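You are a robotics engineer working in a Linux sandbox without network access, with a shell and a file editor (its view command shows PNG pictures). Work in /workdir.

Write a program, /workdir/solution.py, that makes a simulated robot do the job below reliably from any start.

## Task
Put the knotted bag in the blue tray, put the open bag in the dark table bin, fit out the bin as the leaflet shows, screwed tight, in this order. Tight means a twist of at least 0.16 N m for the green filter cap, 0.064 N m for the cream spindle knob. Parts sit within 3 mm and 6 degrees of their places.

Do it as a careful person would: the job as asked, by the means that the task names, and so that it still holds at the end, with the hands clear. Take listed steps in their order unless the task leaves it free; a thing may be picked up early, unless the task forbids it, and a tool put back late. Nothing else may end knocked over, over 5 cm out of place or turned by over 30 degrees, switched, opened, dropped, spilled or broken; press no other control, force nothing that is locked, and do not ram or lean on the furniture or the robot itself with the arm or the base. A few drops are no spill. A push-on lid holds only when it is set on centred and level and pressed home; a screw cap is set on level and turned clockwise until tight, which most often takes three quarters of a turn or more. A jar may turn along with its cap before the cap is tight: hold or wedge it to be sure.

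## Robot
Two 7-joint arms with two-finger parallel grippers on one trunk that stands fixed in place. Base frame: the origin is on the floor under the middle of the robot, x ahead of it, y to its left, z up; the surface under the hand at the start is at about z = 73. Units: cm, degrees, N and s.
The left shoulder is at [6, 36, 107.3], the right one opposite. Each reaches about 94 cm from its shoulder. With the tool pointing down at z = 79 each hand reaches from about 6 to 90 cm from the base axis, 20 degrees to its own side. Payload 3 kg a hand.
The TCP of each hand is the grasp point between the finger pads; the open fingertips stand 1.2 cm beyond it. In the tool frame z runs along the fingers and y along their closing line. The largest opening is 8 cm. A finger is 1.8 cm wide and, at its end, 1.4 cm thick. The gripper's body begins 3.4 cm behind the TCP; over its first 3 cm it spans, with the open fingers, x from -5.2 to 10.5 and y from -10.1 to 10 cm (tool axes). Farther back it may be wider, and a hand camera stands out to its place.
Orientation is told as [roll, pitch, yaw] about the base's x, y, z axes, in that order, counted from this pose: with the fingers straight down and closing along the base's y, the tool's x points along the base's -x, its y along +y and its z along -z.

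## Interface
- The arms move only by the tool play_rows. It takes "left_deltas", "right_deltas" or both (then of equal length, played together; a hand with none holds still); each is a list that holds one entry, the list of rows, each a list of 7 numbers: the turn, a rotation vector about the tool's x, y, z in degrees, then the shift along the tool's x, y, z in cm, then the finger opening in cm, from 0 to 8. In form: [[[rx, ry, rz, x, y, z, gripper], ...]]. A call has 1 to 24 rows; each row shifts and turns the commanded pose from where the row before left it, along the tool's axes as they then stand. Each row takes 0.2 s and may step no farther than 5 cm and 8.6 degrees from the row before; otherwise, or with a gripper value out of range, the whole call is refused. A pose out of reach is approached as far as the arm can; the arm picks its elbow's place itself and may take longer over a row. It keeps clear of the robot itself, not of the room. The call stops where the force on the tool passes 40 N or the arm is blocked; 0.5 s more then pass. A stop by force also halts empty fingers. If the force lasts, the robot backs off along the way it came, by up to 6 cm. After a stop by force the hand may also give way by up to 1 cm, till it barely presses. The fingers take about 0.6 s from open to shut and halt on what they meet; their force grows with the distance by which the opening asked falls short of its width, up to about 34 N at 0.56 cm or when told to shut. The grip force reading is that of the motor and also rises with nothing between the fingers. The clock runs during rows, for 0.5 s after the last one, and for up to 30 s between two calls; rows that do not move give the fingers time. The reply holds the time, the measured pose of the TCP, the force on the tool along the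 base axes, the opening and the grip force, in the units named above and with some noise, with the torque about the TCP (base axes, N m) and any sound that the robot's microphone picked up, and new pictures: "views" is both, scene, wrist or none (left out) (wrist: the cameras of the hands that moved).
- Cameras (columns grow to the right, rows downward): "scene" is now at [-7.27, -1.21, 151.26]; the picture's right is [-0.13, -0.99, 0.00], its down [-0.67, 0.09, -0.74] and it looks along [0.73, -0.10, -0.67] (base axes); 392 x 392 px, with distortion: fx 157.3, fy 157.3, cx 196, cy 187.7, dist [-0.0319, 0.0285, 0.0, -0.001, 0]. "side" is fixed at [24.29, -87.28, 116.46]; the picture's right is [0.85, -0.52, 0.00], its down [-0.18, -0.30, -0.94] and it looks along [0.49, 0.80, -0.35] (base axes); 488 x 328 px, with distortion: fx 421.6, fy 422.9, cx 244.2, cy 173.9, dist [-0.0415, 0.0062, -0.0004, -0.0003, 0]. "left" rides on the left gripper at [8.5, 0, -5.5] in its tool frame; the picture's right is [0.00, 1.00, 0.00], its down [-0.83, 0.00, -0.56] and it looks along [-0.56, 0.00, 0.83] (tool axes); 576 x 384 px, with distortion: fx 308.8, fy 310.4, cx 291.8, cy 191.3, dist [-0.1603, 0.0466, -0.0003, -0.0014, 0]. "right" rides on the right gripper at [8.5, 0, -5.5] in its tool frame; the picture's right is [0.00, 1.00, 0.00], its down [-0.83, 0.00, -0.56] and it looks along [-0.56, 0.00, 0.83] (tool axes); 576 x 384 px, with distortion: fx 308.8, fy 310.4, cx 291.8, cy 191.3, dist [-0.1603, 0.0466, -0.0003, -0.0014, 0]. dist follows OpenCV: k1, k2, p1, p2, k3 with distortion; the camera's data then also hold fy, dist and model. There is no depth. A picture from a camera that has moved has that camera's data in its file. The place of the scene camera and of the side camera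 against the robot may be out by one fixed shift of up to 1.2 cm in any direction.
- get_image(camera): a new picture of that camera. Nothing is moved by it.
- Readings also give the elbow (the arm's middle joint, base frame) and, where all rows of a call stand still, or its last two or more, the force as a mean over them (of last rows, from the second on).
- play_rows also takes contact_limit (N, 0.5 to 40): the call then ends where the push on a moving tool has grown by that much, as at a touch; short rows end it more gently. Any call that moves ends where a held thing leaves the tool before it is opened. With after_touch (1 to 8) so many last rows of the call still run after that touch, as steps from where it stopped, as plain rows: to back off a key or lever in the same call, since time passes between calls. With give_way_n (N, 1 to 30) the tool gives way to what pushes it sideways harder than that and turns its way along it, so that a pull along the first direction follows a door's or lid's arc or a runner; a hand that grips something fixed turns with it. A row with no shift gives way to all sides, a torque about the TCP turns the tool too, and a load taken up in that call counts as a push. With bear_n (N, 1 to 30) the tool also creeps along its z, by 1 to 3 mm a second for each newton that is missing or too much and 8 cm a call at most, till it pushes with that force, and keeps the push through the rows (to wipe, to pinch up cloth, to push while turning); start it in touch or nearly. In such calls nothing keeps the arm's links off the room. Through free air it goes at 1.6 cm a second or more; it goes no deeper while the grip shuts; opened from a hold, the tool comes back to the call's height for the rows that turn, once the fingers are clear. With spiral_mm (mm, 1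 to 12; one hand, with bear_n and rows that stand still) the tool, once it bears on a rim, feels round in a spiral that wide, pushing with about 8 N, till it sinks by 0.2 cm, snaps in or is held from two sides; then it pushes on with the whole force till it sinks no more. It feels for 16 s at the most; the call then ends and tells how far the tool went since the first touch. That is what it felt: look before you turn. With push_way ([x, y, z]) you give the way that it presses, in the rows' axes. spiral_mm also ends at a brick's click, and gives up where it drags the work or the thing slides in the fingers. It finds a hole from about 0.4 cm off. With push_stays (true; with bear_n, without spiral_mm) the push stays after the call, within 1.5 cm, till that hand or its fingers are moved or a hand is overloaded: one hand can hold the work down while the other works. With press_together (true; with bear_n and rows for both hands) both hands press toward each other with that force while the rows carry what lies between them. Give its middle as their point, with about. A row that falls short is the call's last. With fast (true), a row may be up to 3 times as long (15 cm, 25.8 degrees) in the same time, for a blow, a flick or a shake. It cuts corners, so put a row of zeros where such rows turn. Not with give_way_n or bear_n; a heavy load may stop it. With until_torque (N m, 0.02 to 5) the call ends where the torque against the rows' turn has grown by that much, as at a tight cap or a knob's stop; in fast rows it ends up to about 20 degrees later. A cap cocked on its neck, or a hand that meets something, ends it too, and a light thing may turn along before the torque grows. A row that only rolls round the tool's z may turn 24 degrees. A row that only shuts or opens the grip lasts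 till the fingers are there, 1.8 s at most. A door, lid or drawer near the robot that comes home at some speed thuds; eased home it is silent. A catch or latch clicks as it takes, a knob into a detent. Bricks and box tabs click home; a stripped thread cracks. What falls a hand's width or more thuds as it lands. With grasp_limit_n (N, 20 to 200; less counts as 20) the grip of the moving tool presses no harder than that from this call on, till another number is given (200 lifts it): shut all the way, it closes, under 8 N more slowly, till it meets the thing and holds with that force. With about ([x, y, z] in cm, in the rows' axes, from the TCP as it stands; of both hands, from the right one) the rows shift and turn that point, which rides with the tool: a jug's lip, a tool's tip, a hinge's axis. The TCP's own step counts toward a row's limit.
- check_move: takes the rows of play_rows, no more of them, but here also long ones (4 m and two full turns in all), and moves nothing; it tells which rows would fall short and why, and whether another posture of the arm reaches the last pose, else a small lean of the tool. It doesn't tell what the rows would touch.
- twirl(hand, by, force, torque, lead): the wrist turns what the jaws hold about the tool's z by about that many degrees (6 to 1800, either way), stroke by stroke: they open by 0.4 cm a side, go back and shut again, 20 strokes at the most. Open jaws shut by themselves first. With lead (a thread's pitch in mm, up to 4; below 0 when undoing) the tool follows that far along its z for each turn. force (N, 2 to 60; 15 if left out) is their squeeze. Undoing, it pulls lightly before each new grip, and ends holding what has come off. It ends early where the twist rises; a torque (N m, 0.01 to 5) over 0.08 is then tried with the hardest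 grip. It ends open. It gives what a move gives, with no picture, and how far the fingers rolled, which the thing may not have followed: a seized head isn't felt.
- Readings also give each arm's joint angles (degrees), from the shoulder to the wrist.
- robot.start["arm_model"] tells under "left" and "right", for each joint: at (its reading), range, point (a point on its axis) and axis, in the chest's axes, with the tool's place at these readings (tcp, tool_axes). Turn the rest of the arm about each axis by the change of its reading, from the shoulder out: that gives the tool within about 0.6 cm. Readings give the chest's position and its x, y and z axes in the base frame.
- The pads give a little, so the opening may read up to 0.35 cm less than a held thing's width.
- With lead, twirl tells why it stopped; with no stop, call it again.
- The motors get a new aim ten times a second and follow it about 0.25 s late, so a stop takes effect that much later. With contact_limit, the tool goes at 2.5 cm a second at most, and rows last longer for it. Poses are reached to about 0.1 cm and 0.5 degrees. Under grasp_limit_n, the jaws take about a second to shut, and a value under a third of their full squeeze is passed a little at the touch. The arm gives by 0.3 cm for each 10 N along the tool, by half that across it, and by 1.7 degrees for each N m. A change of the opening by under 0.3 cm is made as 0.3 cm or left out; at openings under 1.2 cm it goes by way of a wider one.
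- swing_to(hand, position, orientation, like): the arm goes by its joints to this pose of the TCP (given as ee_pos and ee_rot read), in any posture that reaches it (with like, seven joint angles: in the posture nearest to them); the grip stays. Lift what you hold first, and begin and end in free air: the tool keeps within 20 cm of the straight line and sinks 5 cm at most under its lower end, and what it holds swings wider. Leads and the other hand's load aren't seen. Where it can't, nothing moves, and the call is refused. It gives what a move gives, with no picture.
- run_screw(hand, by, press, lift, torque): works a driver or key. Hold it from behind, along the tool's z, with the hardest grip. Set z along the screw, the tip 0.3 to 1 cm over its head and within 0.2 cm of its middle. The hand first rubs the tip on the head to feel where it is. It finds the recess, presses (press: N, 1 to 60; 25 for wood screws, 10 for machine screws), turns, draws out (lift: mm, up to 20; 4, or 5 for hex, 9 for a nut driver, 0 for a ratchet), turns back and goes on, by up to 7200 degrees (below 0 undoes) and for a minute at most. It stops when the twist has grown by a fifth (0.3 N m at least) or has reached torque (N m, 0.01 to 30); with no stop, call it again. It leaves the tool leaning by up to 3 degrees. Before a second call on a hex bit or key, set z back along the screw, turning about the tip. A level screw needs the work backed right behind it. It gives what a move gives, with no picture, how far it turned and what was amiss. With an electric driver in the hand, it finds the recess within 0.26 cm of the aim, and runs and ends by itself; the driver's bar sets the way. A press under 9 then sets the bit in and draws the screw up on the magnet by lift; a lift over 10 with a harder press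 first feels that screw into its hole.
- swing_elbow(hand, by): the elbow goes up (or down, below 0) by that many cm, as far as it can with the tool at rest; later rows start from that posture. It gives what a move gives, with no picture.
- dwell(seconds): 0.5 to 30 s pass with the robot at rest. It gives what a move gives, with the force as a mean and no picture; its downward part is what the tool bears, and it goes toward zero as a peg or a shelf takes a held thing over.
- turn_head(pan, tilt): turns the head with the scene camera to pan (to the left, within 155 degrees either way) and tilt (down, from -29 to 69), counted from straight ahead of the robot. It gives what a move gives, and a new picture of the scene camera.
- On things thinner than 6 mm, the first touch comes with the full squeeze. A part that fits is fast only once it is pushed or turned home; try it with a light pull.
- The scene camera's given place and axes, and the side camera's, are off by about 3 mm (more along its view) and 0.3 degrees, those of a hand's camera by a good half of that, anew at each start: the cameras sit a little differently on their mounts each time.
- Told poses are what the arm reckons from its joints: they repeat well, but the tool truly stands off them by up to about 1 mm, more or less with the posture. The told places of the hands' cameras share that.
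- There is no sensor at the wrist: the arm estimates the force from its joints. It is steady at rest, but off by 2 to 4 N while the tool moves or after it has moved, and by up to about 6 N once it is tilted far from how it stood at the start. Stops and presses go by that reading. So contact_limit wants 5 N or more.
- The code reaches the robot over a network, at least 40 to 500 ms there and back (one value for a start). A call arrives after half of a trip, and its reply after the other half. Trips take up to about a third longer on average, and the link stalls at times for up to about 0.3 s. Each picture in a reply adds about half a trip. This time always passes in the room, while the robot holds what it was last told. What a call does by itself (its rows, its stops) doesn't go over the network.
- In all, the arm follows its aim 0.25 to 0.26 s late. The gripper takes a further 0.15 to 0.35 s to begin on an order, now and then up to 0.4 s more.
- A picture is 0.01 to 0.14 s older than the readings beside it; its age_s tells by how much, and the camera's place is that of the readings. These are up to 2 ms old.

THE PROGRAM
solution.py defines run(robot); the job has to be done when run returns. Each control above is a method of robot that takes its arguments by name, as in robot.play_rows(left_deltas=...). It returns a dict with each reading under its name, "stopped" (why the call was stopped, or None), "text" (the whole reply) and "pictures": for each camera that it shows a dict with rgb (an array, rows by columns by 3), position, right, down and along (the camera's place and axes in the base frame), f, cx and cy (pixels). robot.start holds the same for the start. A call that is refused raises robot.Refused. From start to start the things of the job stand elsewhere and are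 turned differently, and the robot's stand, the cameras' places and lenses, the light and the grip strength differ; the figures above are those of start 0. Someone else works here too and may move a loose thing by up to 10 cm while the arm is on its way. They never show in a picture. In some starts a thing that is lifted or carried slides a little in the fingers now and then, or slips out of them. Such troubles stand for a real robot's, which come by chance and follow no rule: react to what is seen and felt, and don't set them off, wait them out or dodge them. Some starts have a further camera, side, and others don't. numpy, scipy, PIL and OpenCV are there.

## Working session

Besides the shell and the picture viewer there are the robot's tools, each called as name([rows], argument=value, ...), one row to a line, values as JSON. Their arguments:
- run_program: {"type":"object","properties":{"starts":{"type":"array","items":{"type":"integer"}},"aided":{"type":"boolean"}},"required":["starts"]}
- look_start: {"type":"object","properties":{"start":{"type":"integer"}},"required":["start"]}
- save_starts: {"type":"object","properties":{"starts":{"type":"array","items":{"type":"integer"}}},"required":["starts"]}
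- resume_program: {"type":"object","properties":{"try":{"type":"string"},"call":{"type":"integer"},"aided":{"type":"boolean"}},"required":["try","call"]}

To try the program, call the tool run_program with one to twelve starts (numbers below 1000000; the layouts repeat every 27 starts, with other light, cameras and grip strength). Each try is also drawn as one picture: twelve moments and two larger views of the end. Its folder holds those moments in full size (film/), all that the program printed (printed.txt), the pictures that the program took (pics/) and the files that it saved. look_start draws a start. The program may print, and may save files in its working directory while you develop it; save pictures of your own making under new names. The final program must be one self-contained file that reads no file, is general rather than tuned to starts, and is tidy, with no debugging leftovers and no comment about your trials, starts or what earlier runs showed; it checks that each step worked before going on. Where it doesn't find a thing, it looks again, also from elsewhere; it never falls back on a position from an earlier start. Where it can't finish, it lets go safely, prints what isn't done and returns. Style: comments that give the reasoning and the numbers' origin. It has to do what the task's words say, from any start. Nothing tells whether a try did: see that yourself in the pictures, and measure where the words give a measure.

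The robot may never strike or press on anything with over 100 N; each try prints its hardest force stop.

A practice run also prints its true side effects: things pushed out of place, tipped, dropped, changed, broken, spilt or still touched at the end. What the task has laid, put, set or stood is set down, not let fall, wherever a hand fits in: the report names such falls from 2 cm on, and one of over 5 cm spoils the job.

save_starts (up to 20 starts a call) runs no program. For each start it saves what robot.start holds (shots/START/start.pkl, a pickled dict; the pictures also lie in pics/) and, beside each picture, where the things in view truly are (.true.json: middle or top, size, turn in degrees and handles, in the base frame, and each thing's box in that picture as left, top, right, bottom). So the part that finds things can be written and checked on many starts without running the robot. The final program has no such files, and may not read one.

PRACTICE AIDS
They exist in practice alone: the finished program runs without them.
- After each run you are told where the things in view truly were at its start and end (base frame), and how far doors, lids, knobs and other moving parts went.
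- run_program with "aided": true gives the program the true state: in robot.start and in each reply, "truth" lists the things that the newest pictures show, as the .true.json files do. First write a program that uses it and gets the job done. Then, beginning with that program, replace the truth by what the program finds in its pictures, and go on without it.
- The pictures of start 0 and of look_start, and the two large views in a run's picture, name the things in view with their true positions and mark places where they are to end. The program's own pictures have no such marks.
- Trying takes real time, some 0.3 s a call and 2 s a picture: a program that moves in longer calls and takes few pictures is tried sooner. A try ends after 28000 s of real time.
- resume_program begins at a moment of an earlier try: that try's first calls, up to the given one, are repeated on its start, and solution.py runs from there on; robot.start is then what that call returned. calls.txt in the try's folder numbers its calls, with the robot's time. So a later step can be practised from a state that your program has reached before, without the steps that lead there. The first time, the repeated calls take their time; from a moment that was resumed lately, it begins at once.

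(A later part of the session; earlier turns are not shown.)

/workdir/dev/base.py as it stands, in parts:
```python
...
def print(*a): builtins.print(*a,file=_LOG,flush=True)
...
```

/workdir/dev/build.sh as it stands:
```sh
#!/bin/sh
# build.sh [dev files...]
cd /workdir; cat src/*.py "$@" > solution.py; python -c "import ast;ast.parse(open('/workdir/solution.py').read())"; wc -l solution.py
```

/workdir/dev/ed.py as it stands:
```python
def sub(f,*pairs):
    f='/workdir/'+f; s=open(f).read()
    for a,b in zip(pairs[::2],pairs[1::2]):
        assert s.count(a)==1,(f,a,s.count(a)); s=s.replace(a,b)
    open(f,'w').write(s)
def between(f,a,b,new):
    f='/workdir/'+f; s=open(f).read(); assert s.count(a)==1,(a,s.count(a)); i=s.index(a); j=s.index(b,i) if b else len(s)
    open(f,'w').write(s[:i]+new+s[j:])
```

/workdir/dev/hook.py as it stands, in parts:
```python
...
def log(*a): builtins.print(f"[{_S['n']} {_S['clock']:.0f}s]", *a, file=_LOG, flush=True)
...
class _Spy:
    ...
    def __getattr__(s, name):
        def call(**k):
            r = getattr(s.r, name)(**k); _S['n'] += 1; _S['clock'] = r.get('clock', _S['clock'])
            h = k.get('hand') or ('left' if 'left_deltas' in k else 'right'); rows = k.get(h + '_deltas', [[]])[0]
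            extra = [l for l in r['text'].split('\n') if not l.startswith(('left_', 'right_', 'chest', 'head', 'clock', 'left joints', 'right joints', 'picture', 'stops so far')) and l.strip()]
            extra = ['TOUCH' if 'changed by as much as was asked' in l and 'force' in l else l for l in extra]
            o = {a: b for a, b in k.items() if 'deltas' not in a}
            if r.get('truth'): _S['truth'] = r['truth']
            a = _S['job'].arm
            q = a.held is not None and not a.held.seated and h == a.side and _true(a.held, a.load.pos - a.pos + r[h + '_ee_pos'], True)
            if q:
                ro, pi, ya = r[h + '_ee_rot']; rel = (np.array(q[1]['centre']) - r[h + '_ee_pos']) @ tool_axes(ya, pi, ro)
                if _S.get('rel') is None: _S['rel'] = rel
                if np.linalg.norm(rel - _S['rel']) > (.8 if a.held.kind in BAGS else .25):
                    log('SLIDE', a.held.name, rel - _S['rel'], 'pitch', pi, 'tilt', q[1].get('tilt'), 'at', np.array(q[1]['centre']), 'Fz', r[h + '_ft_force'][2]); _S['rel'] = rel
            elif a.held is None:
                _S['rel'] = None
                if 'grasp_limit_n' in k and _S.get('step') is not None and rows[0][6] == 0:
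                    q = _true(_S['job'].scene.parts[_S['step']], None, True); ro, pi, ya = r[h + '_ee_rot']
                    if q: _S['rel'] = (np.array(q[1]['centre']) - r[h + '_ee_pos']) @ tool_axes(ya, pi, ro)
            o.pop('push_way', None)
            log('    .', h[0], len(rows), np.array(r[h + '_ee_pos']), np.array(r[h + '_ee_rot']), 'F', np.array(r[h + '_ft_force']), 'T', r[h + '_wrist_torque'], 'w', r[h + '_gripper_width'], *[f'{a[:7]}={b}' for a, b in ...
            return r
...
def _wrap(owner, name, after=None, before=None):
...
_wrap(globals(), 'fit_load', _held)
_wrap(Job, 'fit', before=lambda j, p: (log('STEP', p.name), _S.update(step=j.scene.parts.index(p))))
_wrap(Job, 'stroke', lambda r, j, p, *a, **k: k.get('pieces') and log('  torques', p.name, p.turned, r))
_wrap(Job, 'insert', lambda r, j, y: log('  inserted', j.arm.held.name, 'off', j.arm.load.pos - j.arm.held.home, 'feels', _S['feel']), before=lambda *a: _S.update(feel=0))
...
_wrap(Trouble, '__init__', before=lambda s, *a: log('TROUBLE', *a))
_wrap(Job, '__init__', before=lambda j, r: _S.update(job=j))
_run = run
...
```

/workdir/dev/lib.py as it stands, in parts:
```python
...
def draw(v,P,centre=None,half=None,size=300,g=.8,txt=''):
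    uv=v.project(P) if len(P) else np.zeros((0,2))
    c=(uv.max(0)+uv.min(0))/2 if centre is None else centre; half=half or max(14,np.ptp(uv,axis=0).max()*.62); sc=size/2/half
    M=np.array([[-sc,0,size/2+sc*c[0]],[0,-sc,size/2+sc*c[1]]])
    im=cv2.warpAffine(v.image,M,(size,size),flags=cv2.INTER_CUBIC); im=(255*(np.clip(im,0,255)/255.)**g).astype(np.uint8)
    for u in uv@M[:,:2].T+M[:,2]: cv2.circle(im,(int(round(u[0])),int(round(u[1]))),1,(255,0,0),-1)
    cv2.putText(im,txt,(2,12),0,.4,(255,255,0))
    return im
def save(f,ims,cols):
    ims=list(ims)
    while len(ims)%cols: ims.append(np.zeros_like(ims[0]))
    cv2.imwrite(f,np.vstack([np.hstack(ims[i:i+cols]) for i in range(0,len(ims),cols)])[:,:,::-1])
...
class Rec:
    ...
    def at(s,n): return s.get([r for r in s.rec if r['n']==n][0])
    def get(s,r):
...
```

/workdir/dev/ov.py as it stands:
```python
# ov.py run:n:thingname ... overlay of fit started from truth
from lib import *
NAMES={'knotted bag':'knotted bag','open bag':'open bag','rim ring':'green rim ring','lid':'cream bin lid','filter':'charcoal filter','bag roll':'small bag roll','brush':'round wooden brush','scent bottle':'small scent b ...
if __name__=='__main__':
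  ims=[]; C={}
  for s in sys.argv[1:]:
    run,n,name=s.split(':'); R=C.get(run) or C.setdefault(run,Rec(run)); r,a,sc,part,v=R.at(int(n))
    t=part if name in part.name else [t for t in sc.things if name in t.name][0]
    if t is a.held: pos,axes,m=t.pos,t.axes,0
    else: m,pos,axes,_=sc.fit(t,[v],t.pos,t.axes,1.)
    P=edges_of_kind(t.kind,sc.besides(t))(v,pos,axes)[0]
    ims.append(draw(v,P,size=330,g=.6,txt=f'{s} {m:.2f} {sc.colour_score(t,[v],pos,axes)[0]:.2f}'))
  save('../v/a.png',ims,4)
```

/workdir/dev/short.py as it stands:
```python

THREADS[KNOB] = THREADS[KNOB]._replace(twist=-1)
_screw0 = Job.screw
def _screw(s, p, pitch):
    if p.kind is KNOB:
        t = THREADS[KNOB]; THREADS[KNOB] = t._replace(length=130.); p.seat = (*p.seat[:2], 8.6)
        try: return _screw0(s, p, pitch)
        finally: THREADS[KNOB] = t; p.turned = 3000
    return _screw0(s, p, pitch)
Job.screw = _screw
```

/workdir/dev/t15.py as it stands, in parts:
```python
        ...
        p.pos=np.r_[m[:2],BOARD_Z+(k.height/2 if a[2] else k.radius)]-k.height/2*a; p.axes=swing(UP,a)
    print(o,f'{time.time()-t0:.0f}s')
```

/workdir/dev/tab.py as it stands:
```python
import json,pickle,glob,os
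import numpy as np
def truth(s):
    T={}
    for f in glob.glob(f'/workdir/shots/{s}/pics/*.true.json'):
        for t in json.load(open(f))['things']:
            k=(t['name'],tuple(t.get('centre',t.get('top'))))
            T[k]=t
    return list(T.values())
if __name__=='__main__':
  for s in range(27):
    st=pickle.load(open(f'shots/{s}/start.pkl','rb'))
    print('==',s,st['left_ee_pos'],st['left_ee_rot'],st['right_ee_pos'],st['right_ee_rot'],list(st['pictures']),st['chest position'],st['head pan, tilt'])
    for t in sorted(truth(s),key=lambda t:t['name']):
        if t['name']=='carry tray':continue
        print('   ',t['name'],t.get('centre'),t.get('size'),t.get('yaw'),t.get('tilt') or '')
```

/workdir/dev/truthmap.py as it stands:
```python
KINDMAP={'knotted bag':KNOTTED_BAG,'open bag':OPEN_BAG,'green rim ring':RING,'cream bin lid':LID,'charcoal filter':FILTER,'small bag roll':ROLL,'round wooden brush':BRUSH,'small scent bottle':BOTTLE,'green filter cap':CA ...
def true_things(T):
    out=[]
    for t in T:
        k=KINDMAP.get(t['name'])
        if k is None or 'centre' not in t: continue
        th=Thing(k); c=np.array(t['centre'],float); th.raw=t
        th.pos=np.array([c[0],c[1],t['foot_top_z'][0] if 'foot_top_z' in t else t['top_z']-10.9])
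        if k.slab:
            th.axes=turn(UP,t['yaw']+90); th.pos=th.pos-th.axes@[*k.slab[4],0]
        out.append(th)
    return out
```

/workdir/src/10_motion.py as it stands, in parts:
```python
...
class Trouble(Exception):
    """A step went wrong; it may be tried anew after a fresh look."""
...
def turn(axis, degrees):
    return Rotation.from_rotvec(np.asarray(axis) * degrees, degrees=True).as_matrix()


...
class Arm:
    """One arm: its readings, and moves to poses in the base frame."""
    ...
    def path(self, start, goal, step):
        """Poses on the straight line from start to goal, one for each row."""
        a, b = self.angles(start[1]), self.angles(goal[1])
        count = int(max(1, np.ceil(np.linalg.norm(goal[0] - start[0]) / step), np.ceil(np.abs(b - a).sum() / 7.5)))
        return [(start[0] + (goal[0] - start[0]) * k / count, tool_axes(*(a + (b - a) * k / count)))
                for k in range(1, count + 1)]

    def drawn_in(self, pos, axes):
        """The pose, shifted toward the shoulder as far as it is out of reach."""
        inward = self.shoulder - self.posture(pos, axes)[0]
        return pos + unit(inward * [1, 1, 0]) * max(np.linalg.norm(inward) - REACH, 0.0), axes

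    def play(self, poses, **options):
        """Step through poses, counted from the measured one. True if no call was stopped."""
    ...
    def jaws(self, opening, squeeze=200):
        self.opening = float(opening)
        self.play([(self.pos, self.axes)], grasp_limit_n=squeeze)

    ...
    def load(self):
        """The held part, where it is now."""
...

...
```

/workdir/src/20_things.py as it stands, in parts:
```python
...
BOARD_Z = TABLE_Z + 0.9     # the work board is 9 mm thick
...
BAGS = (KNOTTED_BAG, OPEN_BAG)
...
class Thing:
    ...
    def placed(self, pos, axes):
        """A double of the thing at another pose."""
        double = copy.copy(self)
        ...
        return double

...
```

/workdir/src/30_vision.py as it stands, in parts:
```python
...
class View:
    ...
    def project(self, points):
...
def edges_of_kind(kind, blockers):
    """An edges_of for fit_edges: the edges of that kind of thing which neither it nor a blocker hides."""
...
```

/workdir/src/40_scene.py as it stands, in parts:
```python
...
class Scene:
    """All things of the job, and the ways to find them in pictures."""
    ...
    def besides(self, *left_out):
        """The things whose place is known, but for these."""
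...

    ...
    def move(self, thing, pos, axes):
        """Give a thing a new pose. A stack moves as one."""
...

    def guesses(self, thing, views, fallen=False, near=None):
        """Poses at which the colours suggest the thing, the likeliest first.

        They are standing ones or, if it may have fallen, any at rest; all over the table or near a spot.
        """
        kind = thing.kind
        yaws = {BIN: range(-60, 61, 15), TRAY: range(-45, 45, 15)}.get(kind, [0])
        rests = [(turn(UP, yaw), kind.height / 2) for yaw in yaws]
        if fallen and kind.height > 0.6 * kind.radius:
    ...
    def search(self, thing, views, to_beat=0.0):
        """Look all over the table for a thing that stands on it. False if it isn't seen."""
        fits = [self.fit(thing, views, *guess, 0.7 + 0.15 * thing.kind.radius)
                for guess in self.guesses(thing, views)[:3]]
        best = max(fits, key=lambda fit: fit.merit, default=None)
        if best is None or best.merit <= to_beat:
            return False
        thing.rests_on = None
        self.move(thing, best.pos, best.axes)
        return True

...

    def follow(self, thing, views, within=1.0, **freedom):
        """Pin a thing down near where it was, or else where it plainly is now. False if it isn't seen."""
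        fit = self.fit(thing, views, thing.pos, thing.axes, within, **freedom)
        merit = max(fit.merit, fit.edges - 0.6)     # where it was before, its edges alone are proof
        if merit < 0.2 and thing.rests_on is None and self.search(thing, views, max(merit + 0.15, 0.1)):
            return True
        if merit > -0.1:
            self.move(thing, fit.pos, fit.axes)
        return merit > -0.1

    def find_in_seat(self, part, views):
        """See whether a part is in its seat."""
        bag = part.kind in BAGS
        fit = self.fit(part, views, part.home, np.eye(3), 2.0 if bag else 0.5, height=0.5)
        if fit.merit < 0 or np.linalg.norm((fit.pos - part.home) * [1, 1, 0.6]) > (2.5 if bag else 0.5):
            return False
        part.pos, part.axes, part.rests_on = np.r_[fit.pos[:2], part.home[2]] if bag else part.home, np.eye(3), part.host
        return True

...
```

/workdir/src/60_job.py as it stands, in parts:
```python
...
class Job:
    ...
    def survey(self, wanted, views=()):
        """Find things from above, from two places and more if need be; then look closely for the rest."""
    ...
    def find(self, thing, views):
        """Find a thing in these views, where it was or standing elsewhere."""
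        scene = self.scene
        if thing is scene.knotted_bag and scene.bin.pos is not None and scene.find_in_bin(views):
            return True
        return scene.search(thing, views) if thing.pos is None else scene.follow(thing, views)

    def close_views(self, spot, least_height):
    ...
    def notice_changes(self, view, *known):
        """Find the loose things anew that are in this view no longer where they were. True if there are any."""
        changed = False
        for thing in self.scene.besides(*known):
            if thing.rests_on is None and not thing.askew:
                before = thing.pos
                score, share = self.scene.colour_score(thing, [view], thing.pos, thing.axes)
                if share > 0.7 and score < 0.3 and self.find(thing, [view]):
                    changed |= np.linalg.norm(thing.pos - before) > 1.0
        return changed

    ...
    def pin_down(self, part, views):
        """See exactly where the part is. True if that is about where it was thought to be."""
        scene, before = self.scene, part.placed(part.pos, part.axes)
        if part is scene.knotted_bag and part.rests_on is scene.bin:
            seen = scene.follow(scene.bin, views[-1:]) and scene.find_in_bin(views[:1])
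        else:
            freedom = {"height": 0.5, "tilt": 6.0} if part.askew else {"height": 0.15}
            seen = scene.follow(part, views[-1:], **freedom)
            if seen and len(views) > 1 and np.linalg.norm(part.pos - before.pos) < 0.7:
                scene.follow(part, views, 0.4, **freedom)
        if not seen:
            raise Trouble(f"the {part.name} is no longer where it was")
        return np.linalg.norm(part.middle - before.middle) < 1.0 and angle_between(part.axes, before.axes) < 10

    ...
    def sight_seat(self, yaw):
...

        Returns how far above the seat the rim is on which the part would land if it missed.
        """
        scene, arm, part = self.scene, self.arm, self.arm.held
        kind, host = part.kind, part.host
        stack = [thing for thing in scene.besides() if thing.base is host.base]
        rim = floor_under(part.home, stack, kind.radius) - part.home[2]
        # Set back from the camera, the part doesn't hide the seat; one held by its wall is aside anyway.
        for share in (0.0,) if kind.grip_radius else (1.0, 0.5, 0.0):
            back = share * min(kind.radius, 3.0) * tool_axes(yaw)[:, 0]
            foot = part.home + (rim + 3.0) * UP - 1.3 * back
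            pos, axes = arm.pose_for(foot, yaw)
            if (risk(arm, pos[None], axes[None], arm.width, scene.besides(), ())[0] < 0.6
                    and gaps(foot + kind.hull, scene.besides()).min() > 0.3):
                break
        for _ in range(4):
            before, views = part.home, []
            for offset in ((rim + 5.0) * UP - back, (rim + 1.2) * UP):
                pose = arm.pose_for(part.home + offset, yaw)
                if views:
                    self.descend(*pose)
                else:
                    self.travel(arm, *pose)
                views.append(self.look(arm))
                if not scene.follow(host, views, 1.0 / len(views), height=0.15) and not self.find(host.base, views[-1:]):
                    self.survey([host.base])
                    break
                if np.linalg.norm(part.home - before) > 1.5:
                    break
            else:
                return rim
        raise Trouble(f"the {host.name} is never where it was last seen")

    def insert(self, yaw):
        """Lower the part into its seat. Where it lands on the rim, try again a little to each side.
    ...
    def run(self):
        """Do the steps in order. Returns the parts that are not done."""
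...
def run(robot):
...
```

View /workdir/v/a.png

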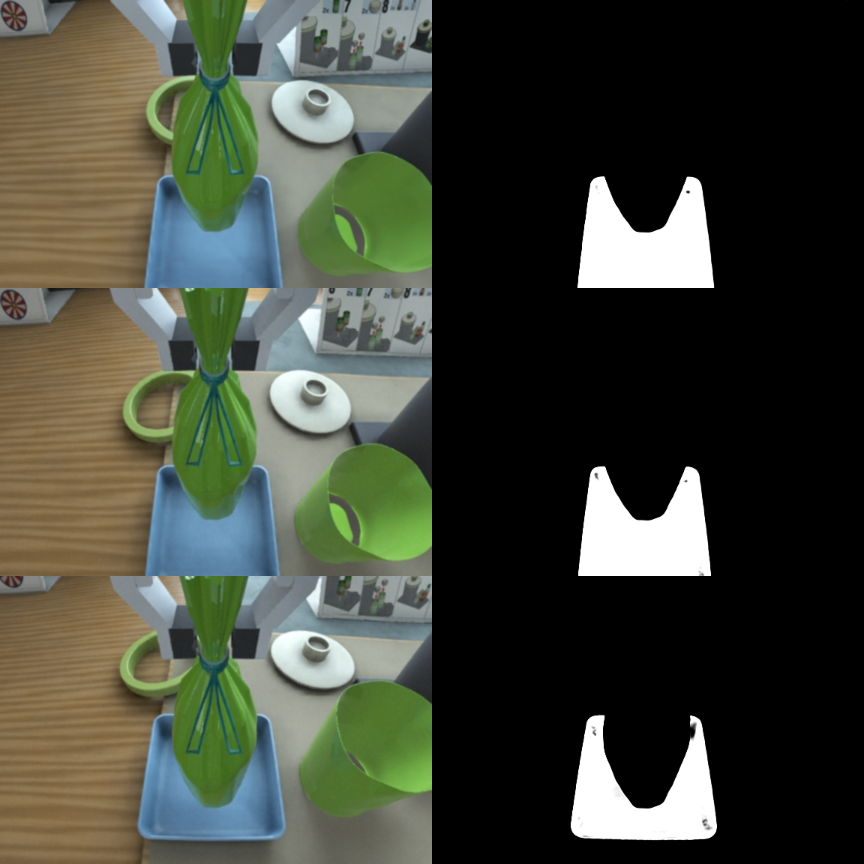

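```bash
cd /workdir && cat > /tmp/e.py <<'E'
exec(open('/workdir/dev/ed.py').read())
between('src/40_scene.py','    def follow(','    def find_in_seat','''    def follow(self, thing, views, within=1.0, or_search=False, **freedom):
        """Pin a thing down near where it was, or perhaps where it plainly is now. False if it isn't seen."""
        fit = self.fit(thing, views, thing.pos, thing.axes, within, **freedom)
        merit = max(fit.merit, fit.edges - 0.6)     # where it was before, its edges alone are proof
        if thing.kind.slab:
            merit = min(merit, 3 * (fit.edges - 0.48))      # moved along its side, it still fits in part
        if or_search and merit < 0.2 and not thing.rests_on and self.search(thing, views, max(fit.merit + 0.15, merit, 0.1)):
            return True
        if merit > -0.1:
            self.move(thing, fit.pos, fit.axes)
        return merit > -0.1

''')
sub('src/60_job.py','else scene.follow(thing, views)\n','else scene.follow(thing, views, or_search=True)\n',
'seen = scene.follow(part, views[-1:], **freedom)','seen = scene.follow(part, views[-1:], or_search=True, **freedom)',
'''            if thing.rests_on is None and not thing.askew:
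                before''','''            if thing.host and not thing.rests_on and not thing.askew:
                before''',
'Find the loose things anew','Find the loose parts anew',
'for share in (0.0,) if kind.grip_radius else','for share in (0.0,) if kind.grip_radius or kind in BAGS else',
'''                if not scene.follow(host, views, 1.0 / len(views), height=0.15) and not self.find(host.base, views[-1:]):
                    self.survey([host.base])
                    break
                if np.linalg.norm(part.home - before) > 1.5:
                    break
''','''                if not scene.follow(host, views, 1.0 / len(views), height=0.15) or np.linalg.norm(part.home - before) > 0.9:
                    self.survey([host.base])
                    break
''')
E
python /tmp/e.py; grep -h "fit rim ring" runs/020_start{26,3}/log.txt | sed 's/  */ /g; s/0\././g' | cut -c1-190
```

```text
[10 12s] fit rim ring 4 merit .07 edges .37 [89.1 44.41 73.9 ] d [.1 .41 . ] axis [. . 1.] yaw .0 ERR [.3 .11 1.2 ] yaw -171.0 tilt 8
[48 105s] fit rim ring 1 merit .27 edges .44 [88.62 43.7 73.96] d [-.47 -.71 .06] axis [. .05 1. ] yaw .0 ERR [-.18 -.6 1.26] yaw -171.0 tilt 8
[50 111s] fit rim ring 1 merit .04 edges .36 [88.8 44.31 74.01] d [.18 .61 .05] axis [-.01 .06 1. ] yaw .0 ERR [. .01 1.31] yaw -171.0 tilt 8
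[50 111s] fit rim ring 1 merit -.25 edges .27 [88.82 44.54 73.9 ] d [-.18 .54 . ] axis [. . 1.] yaw .0 ERR [.02 .24 1.2 ] yaw -171.0 tilt 8
[50 111s] fit rim ring 1 merit -.49 edges .19 [92.36 53.85 73.9 ] d [1.36 1.85 . ] axis [. . 1.] yaw .0 ERR [3.56 9.55 1.2 ] yaw -171.0 tilt 8
[50 111s] fit rim ring 1 merit -.55 edges .23 [78.78 5.12 73.9 ] d [-1.22 -.88 . ] axis [. . 1.] yaw .0 ERR [-1.02 5.82 1.2 ] yaw -171.0 tilt 8
[50 111s] fit rim ring 2 merit .23 edges .43 [88.87 44.19 74.07] d [ .07 -.12 .06] axis [-.03 .08 1. ] yaw .0 ERR [ .07 -.11 1.37] yaw -171.0 tilt 8
[65 137s] fit rim ring 1 merit .53 edges .71 [78.09 8.28 87.77] d [-.04 -.73 .05] axis [. . 1.] yaw .0 ERR [-.01 -.12 .07] yaw -174.0 tilt 0
[80 166s] fit rim ring 2 merit .68 edges .80 [78.04 8.24 87.78] d [ .03 -.07 .06] axis [. . 1.] yaw .0 ERR [-.06 -.16 .08] yaw -174.0 tilt 0
[97 210s] fit rim ring 1 merit .31 edges .70 [78. 8.52 87.81] d [-.02 .22 .09] axis [. . 1.] yaw .0 ERR [-.1 .12 .11] yaw -174.0 tilt 0
[99 214s] fit rim ring 2 merit .25 edges .51 [78.08 8.43 87.83] d [ .09 -.09 .02] axis [. . 1.] yaw -.0 ERR [-.02 .03 .13] yaw -174.0 tilt 0
[107 225s] fit rim ring 1 merit -1.05 edges .00 [78.42 8.13 87.83] d [ .33 -.3 . ] axis [. . 1.] yaw -.0 ERR [ .22 -.27 .13] yaw -174.0 tilt 0
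[10 14s] fit rim ring 4 merit .22 edges .42 [85.15 45.86 73.9 ] d [ .15 -.14 . ] axis [. . 1.] yaw .0 ERR [.15 .06 1.3 ] yaw -57.0 tilt 7
[10 14s] fit rim ring 4 merit -.72 edges .28 [89.12 45.22 73.9 ] d [-1.88 2.22 . ] axis [. . 1.] yaw .0 ERR [ 4.12 -.58 1.3 ] yaw -57.0 tilt 7
[47 110s] fit rim ring 1 merit .63 edges .72 [84.94 45.61 73.85] d [-.21 -.25 -.05] axis [.01 .11 .99] yaw .0 ERR [-.06 -.19 1.25] yaw -57.0 tilt 7
[49 116s] fit rim ring 1 merit .43 edges .67 [84.98 45.64 73.75] d [ .03 .03 -.09] axis [-. .12 .99] yaw .0 ERR [-.02 -.16 1.15] yaw -57.0 tilt 7
[49 116s] fit rim ring 2 merit .59 edges .72 [84.98 45.63 73.78] d [ . -.01 .02] axis [. .11 .99] yaw .0 ERR [-.02 -.17 1.18] yaw -57.0 tilt 7
[62 143s] fit rim ring 1 merit .56 edges .78 [73.04 8.38 87.77] d [-.09 -.09 .08] axis [. . 1.] yaw .0 ERR [-.06 -.02 .07] yaw -58.0 tilt 0
[70 162s] fit rim ring 1 merit .24 edges .70 [73. 8.55 87.77] d [-.12 .08 .07] axis [. . 1.] yaw .0 ERR [-.1 .15 .07] yaw -58.0 tilt 0
[72 166s] fit rim ring 2 merit .14 edges .56 [73.04 8.5 87.75] d [ .04 -.05 -.02] axis [. . 1.] yaw .0 ERR [-.06 .1 .05] yaw -58.0 tilt 0
[83 182s] fit rim ring 1 merit -1.05 edges .00 [73.04 8.5 87.75] d [. . .] axis [. . 1.] yaw .0 ERR [-.06 .1 .05] yaw -58.0 tilt 0
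```

```bash
cd /workdir && for f in runs/020_start*/log.txt runs/019*/log.txt; do awk -v f=$f '/STEP/{s=$0} s~/STEP lid/ && /fit rim ring 2/ {print f,$1,$8,$10}' $f; done; for f in runs/020_start*/log.txt runs/019*/log.txt; do awk -v f=$f '/STEP/{s=$0} /leave/{s=""} s~/STEP rim/ && /fit bin/ {printf "%s %s %s %s %s; ", substr(f,6,12),$1,$5,$7,$9}' $f; done
```

```text
runs/020_start10/log.txt [76 0.13 0.49
runs/020_start13/log.txt [71 0.11 0.56
runs/020_start22/log.txt [74 0.25 0.55
runs/020_start26/log.txt [99 0.25 0.51
runs/020_start3/log.txt [72 0.14 0.56
runs/020_start5/log.txt [83 0.14 0.49
runs/019_start0/log.txt [73 0.13 0.53
runs/019_start12/log.txt [70 0.16 0.52
runs/019_start6/log.txt [78 0.34 0.69
runs/019_start8/log.txt [91 0.24 0.55
020_start10/ [53 1 0.08 0.66; 020_start10/ [53 1 -0.25 0.33; 020_start10/ [53 1 -0.19 0.51; 020_start10/ [53 1 0.08 0.65; 020_start10/ [55 2 -0.07 0.66; 020_start10/ [55 2 -0.07 0.67; 020_start10/ [55 2 -0.47 0.51; 020_start10/ [55 2 -0.30 0.25; 020_start13/ [51 1 0.24 0.63; 020_start13/ [53 2 0.17 0.64; 020_start13/ [53 2 0.17 0.63; 020_start13/ [53 2 -0.80 0.25; 020_start13/ [53 2 -0.53 0.20; 020_start22/ [52 1 0.33 0.71; 020_start22/ [54 2 0.31 0.69; 020_start26/ [54 1 0.39 0.64; 020_start26/ [56 2 0.40 0.63; 020_start3/l [53 1 0.47 0.68; 020_start3/l [55 2 0.49 0.71; 020_start5/l [53 1 0.41 0.65; 020_start5/l [55 2 0.43 0.65; 019_start0/l [51 1 0.24 0.69; 019_start0/l [53 2 0.25 0.68; 019_start12/ [51 1 0.36 0.71; 019_start12/ [53 2 0.29 0.68; 019_start6/l [55 1 0.40 0.65; 019_start6/l [57 2 0.44 0.67; 019_start8/l [51 1 0.01 0.63; 019_start8/l [51 1 -0.64 0.14; 019_start8/l [51 1 -0.52 0.22; 019_start8/l [51 1 -0.58 0.16; 019_start8/l [53 2 -0.10 0.58; 019_start8/l [53 2 -0.75 0.10; 019_start8/l [53 2 -0.68 0.12; 019_start8/l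 [53 2 -0.61 0.15; 019_start8/l [53 1 -0.09 0.68; 019_start8/l [53 1 -0.65 0.13; 019_start8/l [53 1 -0.22 0.28; 019_start8/l [53 1 -0.20 0.28; 
```

```bash
cd /workdir && cat > /tmp/e.py <<'E'
exec(open('/workdir/dev/ed.py').read())
sub('src/40_scene.py','''    def guesses(''','''    def best_fit(self, thing, views, pos, axes, within):
        """As fit, with the freedom that the thing has. One that may lean is tried with a lean to each side."""
        if thing.seated or not thing.askew:
            return self.fit(thing, views, pos, axes, within, height=0.15)
        middle, half = thing.placed(pos, axes).middle, thing.kind.height / 2
        leans = [turn(way, 6.0) @ axes for way in ((0, 0, 0), (1, 0, 0), (-1, 0, 0), (0, 1, 0), (0, -1, 0))]
        return max((self.fit(thing, views, middle - half * lean[:, 2], lean, within, height=0.5, tilt=6.0)
                    for lean in leans), key=lambda fit: fit.edges)

    def guesses(''',
'fits = [self.fit(thing, views, *guess,','fits = [self.best_fit(thing, views, *guess,',
'or_search=False, **freedom):','or_search=False):','fit = self.fit(thing, views, thing.pos, thing.axes, within, **freedom)','fit = self.best_fit(thing, views, thing.pos, thing.axes, within)')
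sub('src/60_job.py','''            freedom = {"height": 0.5, "tilt": 6.0} if part.askew else {"height": 0.15}
''','','or_search=True, **freedom)','or_search=True)','0.4, **freedom)','0.4)')
E
python /tmp/e.py; cd dev; cat > t20.py <<'E'
# replay the survey of recorded full runs
from lib import *
from ov import NAMES
from multiprocessing import Pool
import time
def one(run):
    R=Rec(run); rs=[r for r in R.rec if r['step'] is None][2:]; views=[R.get(r)[4] for r in rs]; T=sum((r['truth'] for r in rs),[])
    j=Job(R.R); out=run[4:]; t0=time.time(); M={}
    f0=Scene.best_fit
    def bf(s,t,*a):
        r=f0(s,t,*a); M.setdefault(t,[]).append(r); return r
    Scene.best_fit=bf
    for t in j.scene.things:
        ok=j.find(t,views)
        if not ok: out+=f' {t.name[-4:]} MISSING'; continue
        c=t.at(*t.kind.slab[4],0) if t.kind.slab else t.middle
        e=min([np.linalg.norm(c[:2]-x['centre'][:2]) for x in T if x['name']==NAMES[t.name] and 'centre' in x] or [0])
        if t in M: out+=f' {t.name[-4:]} {max(f.merit for f in M[t]):.2f}'+(f'(E{e:.1f})' if e>.4 else '')+(f'(z{t.pos[2]-BOARD_Z:.1f})' if abs(t.pos[2]-BOARD_Z)>.25 else '')+(f'(t{t.tilt:.0f})' if t.tilt>1 else '')
    Scene.best_fit=f0
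    return out.replace('0.','.')+f' {time.time()-t0:.0f}s'
if __name__=='__main__': print('\n'.join(Pool(2).map(one,sys.argv[1:])))
E
python t20.py 020_start{5,26,3,13,22,10,9,17} 019_start{0,6,8,12}
```

```text
start5 bin .39 tray .70  bag .48 lid .51 ttle .60 ring .79 rush .48 roll .54 roll .54  cap .79 lter .84 knob .60 knob .48 13s
start26 bin .38 tray .61  bag .51 lid .50 ttle .51 ring .73(t8) rush .57 roll .52 roll .52  cap .80 lter .80 knob .58 knob .48 14s
start3 bin .36 tray .63  bag .28 lid .54 ttle .63 ring .71(t6) rush .64 roll .59 roll .57  cap .92 lter .78 knob .70 knob .47 14s
start13 bin .38 tray .66  bag .27 lid .52 ttle .80 ring .66 rush .53 roll .65 roll .54  cap .77 lter .73 knob .58 knob .44 13s
start22 bin .39 tray .71  bag .32 lid .52 ttle .67 ring .78(t1) rush .43 roll .64 roll .58  cap .78 lter .75 knob .64 knob .44 13s
start10 bin .42 tray .56  bag .45 lid .48 ttle .81 ring .77 rush .57 roll .57 roll .46  cap .76 lter .75 knob .69 knob .54 12s
start9 bin .33 tray .69  bag .48 lid .45 ttle .64 ring .79(t6) rush .46 roll .60 roll .55  cap .90 lter .65 knob .62 knob .50 13s
start17 bin .37 tray .51  bag .40 lid .46 ttle .75 ring .73(t6) rush .54 roll .63 roll .61  cap .86 lter .81 knob .76 knob .56 14s
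start0 bin .36 tray .48  bag .36 lid .40 ttle .74 ring .73 rush .42 roll .62 roll .56  cap .76 lter .76 knob .19(E.7) knob .13(E.6) 13s
start6 bin .35 tray .60  bag .38 lid .47 ttle .77 ring .78 rush .48 roll .64 roll .57  cap .75 lter .63 knob .45 knob .43 13s
start8 bin .34 tray .57  bag .25 lid .45 ttle .63 ring .73(t1) rush .56 roll .52 roll .52  cap .76 lter .60 knob .67 knob .54 13s
start12 bin .39 tray .71  bag .33 lid .54 ttle .68 ring .77 rush .61 roll .55 roll .50  cap .77 lter .74 knob .71 knob .57 12s
```

```bash
cd /workdir/dev; grep "fit spindle" ../runs/019_start0/log.txt | head -6 | cut -c1-160; cat > /tmp/a.py <<'E'
import sys; sys.path.insert(0,'/workdir/dev')
from lib import *
R=Rec('019_start0'); rs=[r for r in R.rec if r['step'] is None][2:]; views=[R.get(r)[4] for r in rs]
j=Job(R.R)
for t in j.scene.things: j.find(t,views)
ims=[]
for t in j.scene.things[-2:]:
    print(t.pos,[x['centre'] for r in rs for x in r['truth'] if 'knob' in x['name']])
    for v in views:
        P=edges_of_kind(t.kind,j.scene.besides(t))(v,t.pos,t.axes)[0]
        ims.append(draw(v,P,centre=v.project(t.middle),half=25,size=200))
save('../v/a.png',ims,4)
E
python /tmp/a.py
```

```text
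[10 11s]   fit spindle knob 4 merit 0.37 edges 0.51 [ 81.87 -49.44  73.9 ] d [-0.13  0.06  0.  ] axis [0. 0. 1.] yaw 0.0 ERR [ 0.17 -0.04  0.  ] yaw -124.0 tilt
[10 11s]   fit spindle knob 4 merit 0.32 edges 0.47 [ 85.66 -24.34  73.9 ] d [0.16 0.16 0.  ] axis [0. 0. 1.] yaw 0.0 ERR [ 0.66 -0.04  0.  ] yaw 111.0 tilt 0
[10 11s]   fit spindle knob 4 merit -0.27 edges 0.27 [53.98 20.88 73.9 ] d [ 0.98 -0.12  0.  ] axis [0. 0. 1.] yaw 0.0 ERR [-31.02  45.18   0.  ] yaw 111.0 tilt
[10 11s]   fit spindle knob 4 merit 0.32 edges 0.47 [ 85.66 -24.34  73.9 ] d [0.16 0.16 0.  ] axis [0. 0. 1.] yaw 0.0 ERR [ 0.66 -0.04  0.  ] yaw 111.0 tilt 0
[10 11s]   fit spindle knob 4 merit -0.27 edges 0.27 [53.98 20.88 73.9 ] d [ 0.98 -0.12  0.  ] axis [0. 0. 1.] yaw 0.0 ERR [-31.02  45.18   0.  ] yaw 111.0 tilt
[10 11s]   fit spindle knob 4 merit -0.41 edges 0.21 [53.3  27.21 73.9 ] d [0.3  0.21 0.  ] axis [0. 0. 1.] yaw 0.0 ERR [-31.7   51.51   0.  ] yaw 111.0 tilt 0
[ 85.69 -24.35  73.89] [[85.0, -24.3, 74.8], [81.7, -49.4, 74.8], [85.0, -24.3, 74.8], [81.7, -49.4, 74.8], [85.0, -24.3, 74.8], [81.7, -49.4, 74.8], [85.0, -24.3, 74.8], [81.7, -49.4, 74.8]]
[ 82.3  -49.64  73.89] [[85.0, -24.3, 74.8], [81.7, -49.4, 74.8], [85.0, -24.3, 74.8], [81.7, -49.4, 74.8], [85.0, -24.3, 74.8], [81.7, -49.4, 74.8], [85.0, -24.3, 74.8], [81.7, -49.4, 74.8]]
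```

View /workdir/v/a.png

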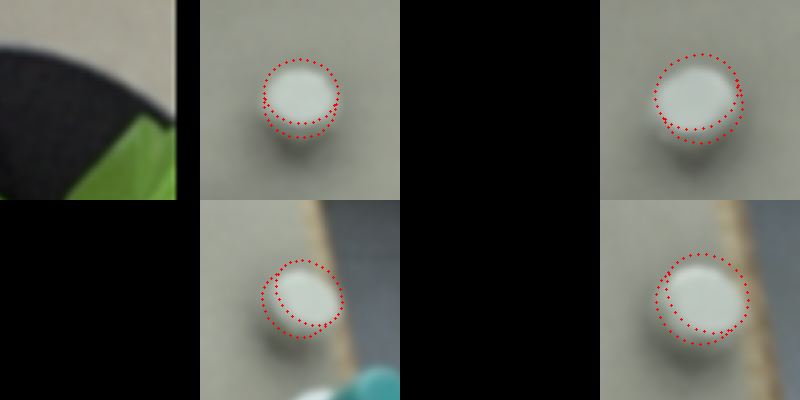

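```bash
cd /workdir && cat > dev/drop_t.py <<'E'

# ======== development only: scenarios. (indices of parts to do, {index: (kind, value)})
_job_run0, _move0, _fit0 = Job.run, Arm.move, Job.fit
_D = {}
def _job_run(s):
    key = min(_STARTS, key=lambda n: np.linalg.norm(np.subtract(_STARTS[n], [*s.arms[0].pos, *s.arms[1].pos])))
    todo, ev = _SCEN[key]; log('SCENARIO', key, todo, ev)
    _D['all'] = list(s.scene.parts); _D['ev'] = {s.scene.parts[i]: e for i, e in ev.items()}
    s.scene.parts = [s.scene.parts[i] for i in todo]
    return _job_run0(s)
def _fit(s, p):
    e = _D['ev'].get(p)
    if e and e[0] in ('moved', 'host'):
        del _D['ev'][p]; t = p if e[0] == 'moved' else p.host.base
        s.scene.move(t, t.pos + [*e[1], 0], t.axes); log('EVENT', e)
    return _fit0(s, p)
def _move(a, *goals, step=3.0):
    e = a.held and _D['ev'].get(a.held)
    if e and e[0] == 'drop':
        del _D['ev'][a.held]
        poses = [(a.pos, a.axes)]
        for g in goals: poses += a.path(poses[-1], g, step) + [g]
        poses = [a.drawn_in(*p) for p in poses[1:]]; k = max(1, int(e[1] * len(poses)))
        a.play(poses[:k]); p, a.held = a.held, None; log('EVENT drop', p.name, a.pos)
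        a.opening = min(8., a.width + 1.0); a.play([poses[k - 1]] + poses[k:k + 3]); a.jaws(0.)
        raise Trouble(f"the {p.name} left the fingers")
    return _move0(a, *goals, step=step)
Job.run, Arm.move, Job.fit = _job_run, _move, _fit
E
cat > dev/scen.py <<'E'
# scen.py "{start: (todo, events)}" -> dev/drop.py
import sys,pickle
S=eval(sys.argv[1]); P={}
for s in S:
    st=pickle.load(open(f'/workdir/shots/{s}/start.pkl','rb')); P[s]=[*st['left_ee_pos'],*st['right_ee_pos']]
assert len({tuple(p) for p in P.values()})==len(P)
open('/workdir/dev/drop.py','w').write(f'\n_STARTS={P}\n_SCEN={S}\n'+open('/workdir/dev/drop_t.py').read())
E
python - <<'E'
exec(open('/workdir/dev/ed.py').read())
sub('dev/hook.py',"_S.update(step=j.scene.parts.index(p))","_S.update(step=_S['parts'].index(p))","_S['job'].scene.parts[_S['step']]","_S['parts'][_S['step']]",
"_wrap(Job, '__init__', before=lambda j, r: _S.update(job=j))","_wrap(Job, '__init__', lambda _, j, r: _S.update(job=j, parts=list(j.scene.parts)))",
"p.turned, r))","p.turned, list(r[0])))")
E
python dev/scen.py "{1:([0,1],{0:('drop',.75)}), 2:([0,1],{1:('drop',.55)}), 4:([0,2,3],{2:('drop',.65)}), 7:([0,2,3],{3:('drop',.6)}), 9:([0,2,3,4,5],{4:('drop',.8),5:('drop',.7)}),
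 11:([6,7],{6:('drop',.7),7:('drop',.85)}), 14:([6,8,9],{8:('drop',.7),9:('drop',.5)}), 15:([10,11],{10:('drop',.6)}), 16:([10,11],{10:('drop',.7),11:('drop',.6)}), 17:([0,1,6,11],{0:('host',(-5,3)),6:('moved',(-6,4)),11:('host',(4,-3))}),
 18:([11,6],{11:('drop',.5),6:('drop',.4)}), 19:([0,2,3,4,5],{4:('drop',.55),5:('drop',.85)})}" && sh dev/build.sh dev/hook.py dev/short.py dev/drop.py
```

```text
1689 solution.py
```

```bash
cd /workdir && sed -i 's/\[0, 2, 3/[0, 1, 2, 3/g' dev/drop.py && sh dev/build.sh dev/hook.py dev/short.py dev/drop.py
```

```text
1689 solution.py
```

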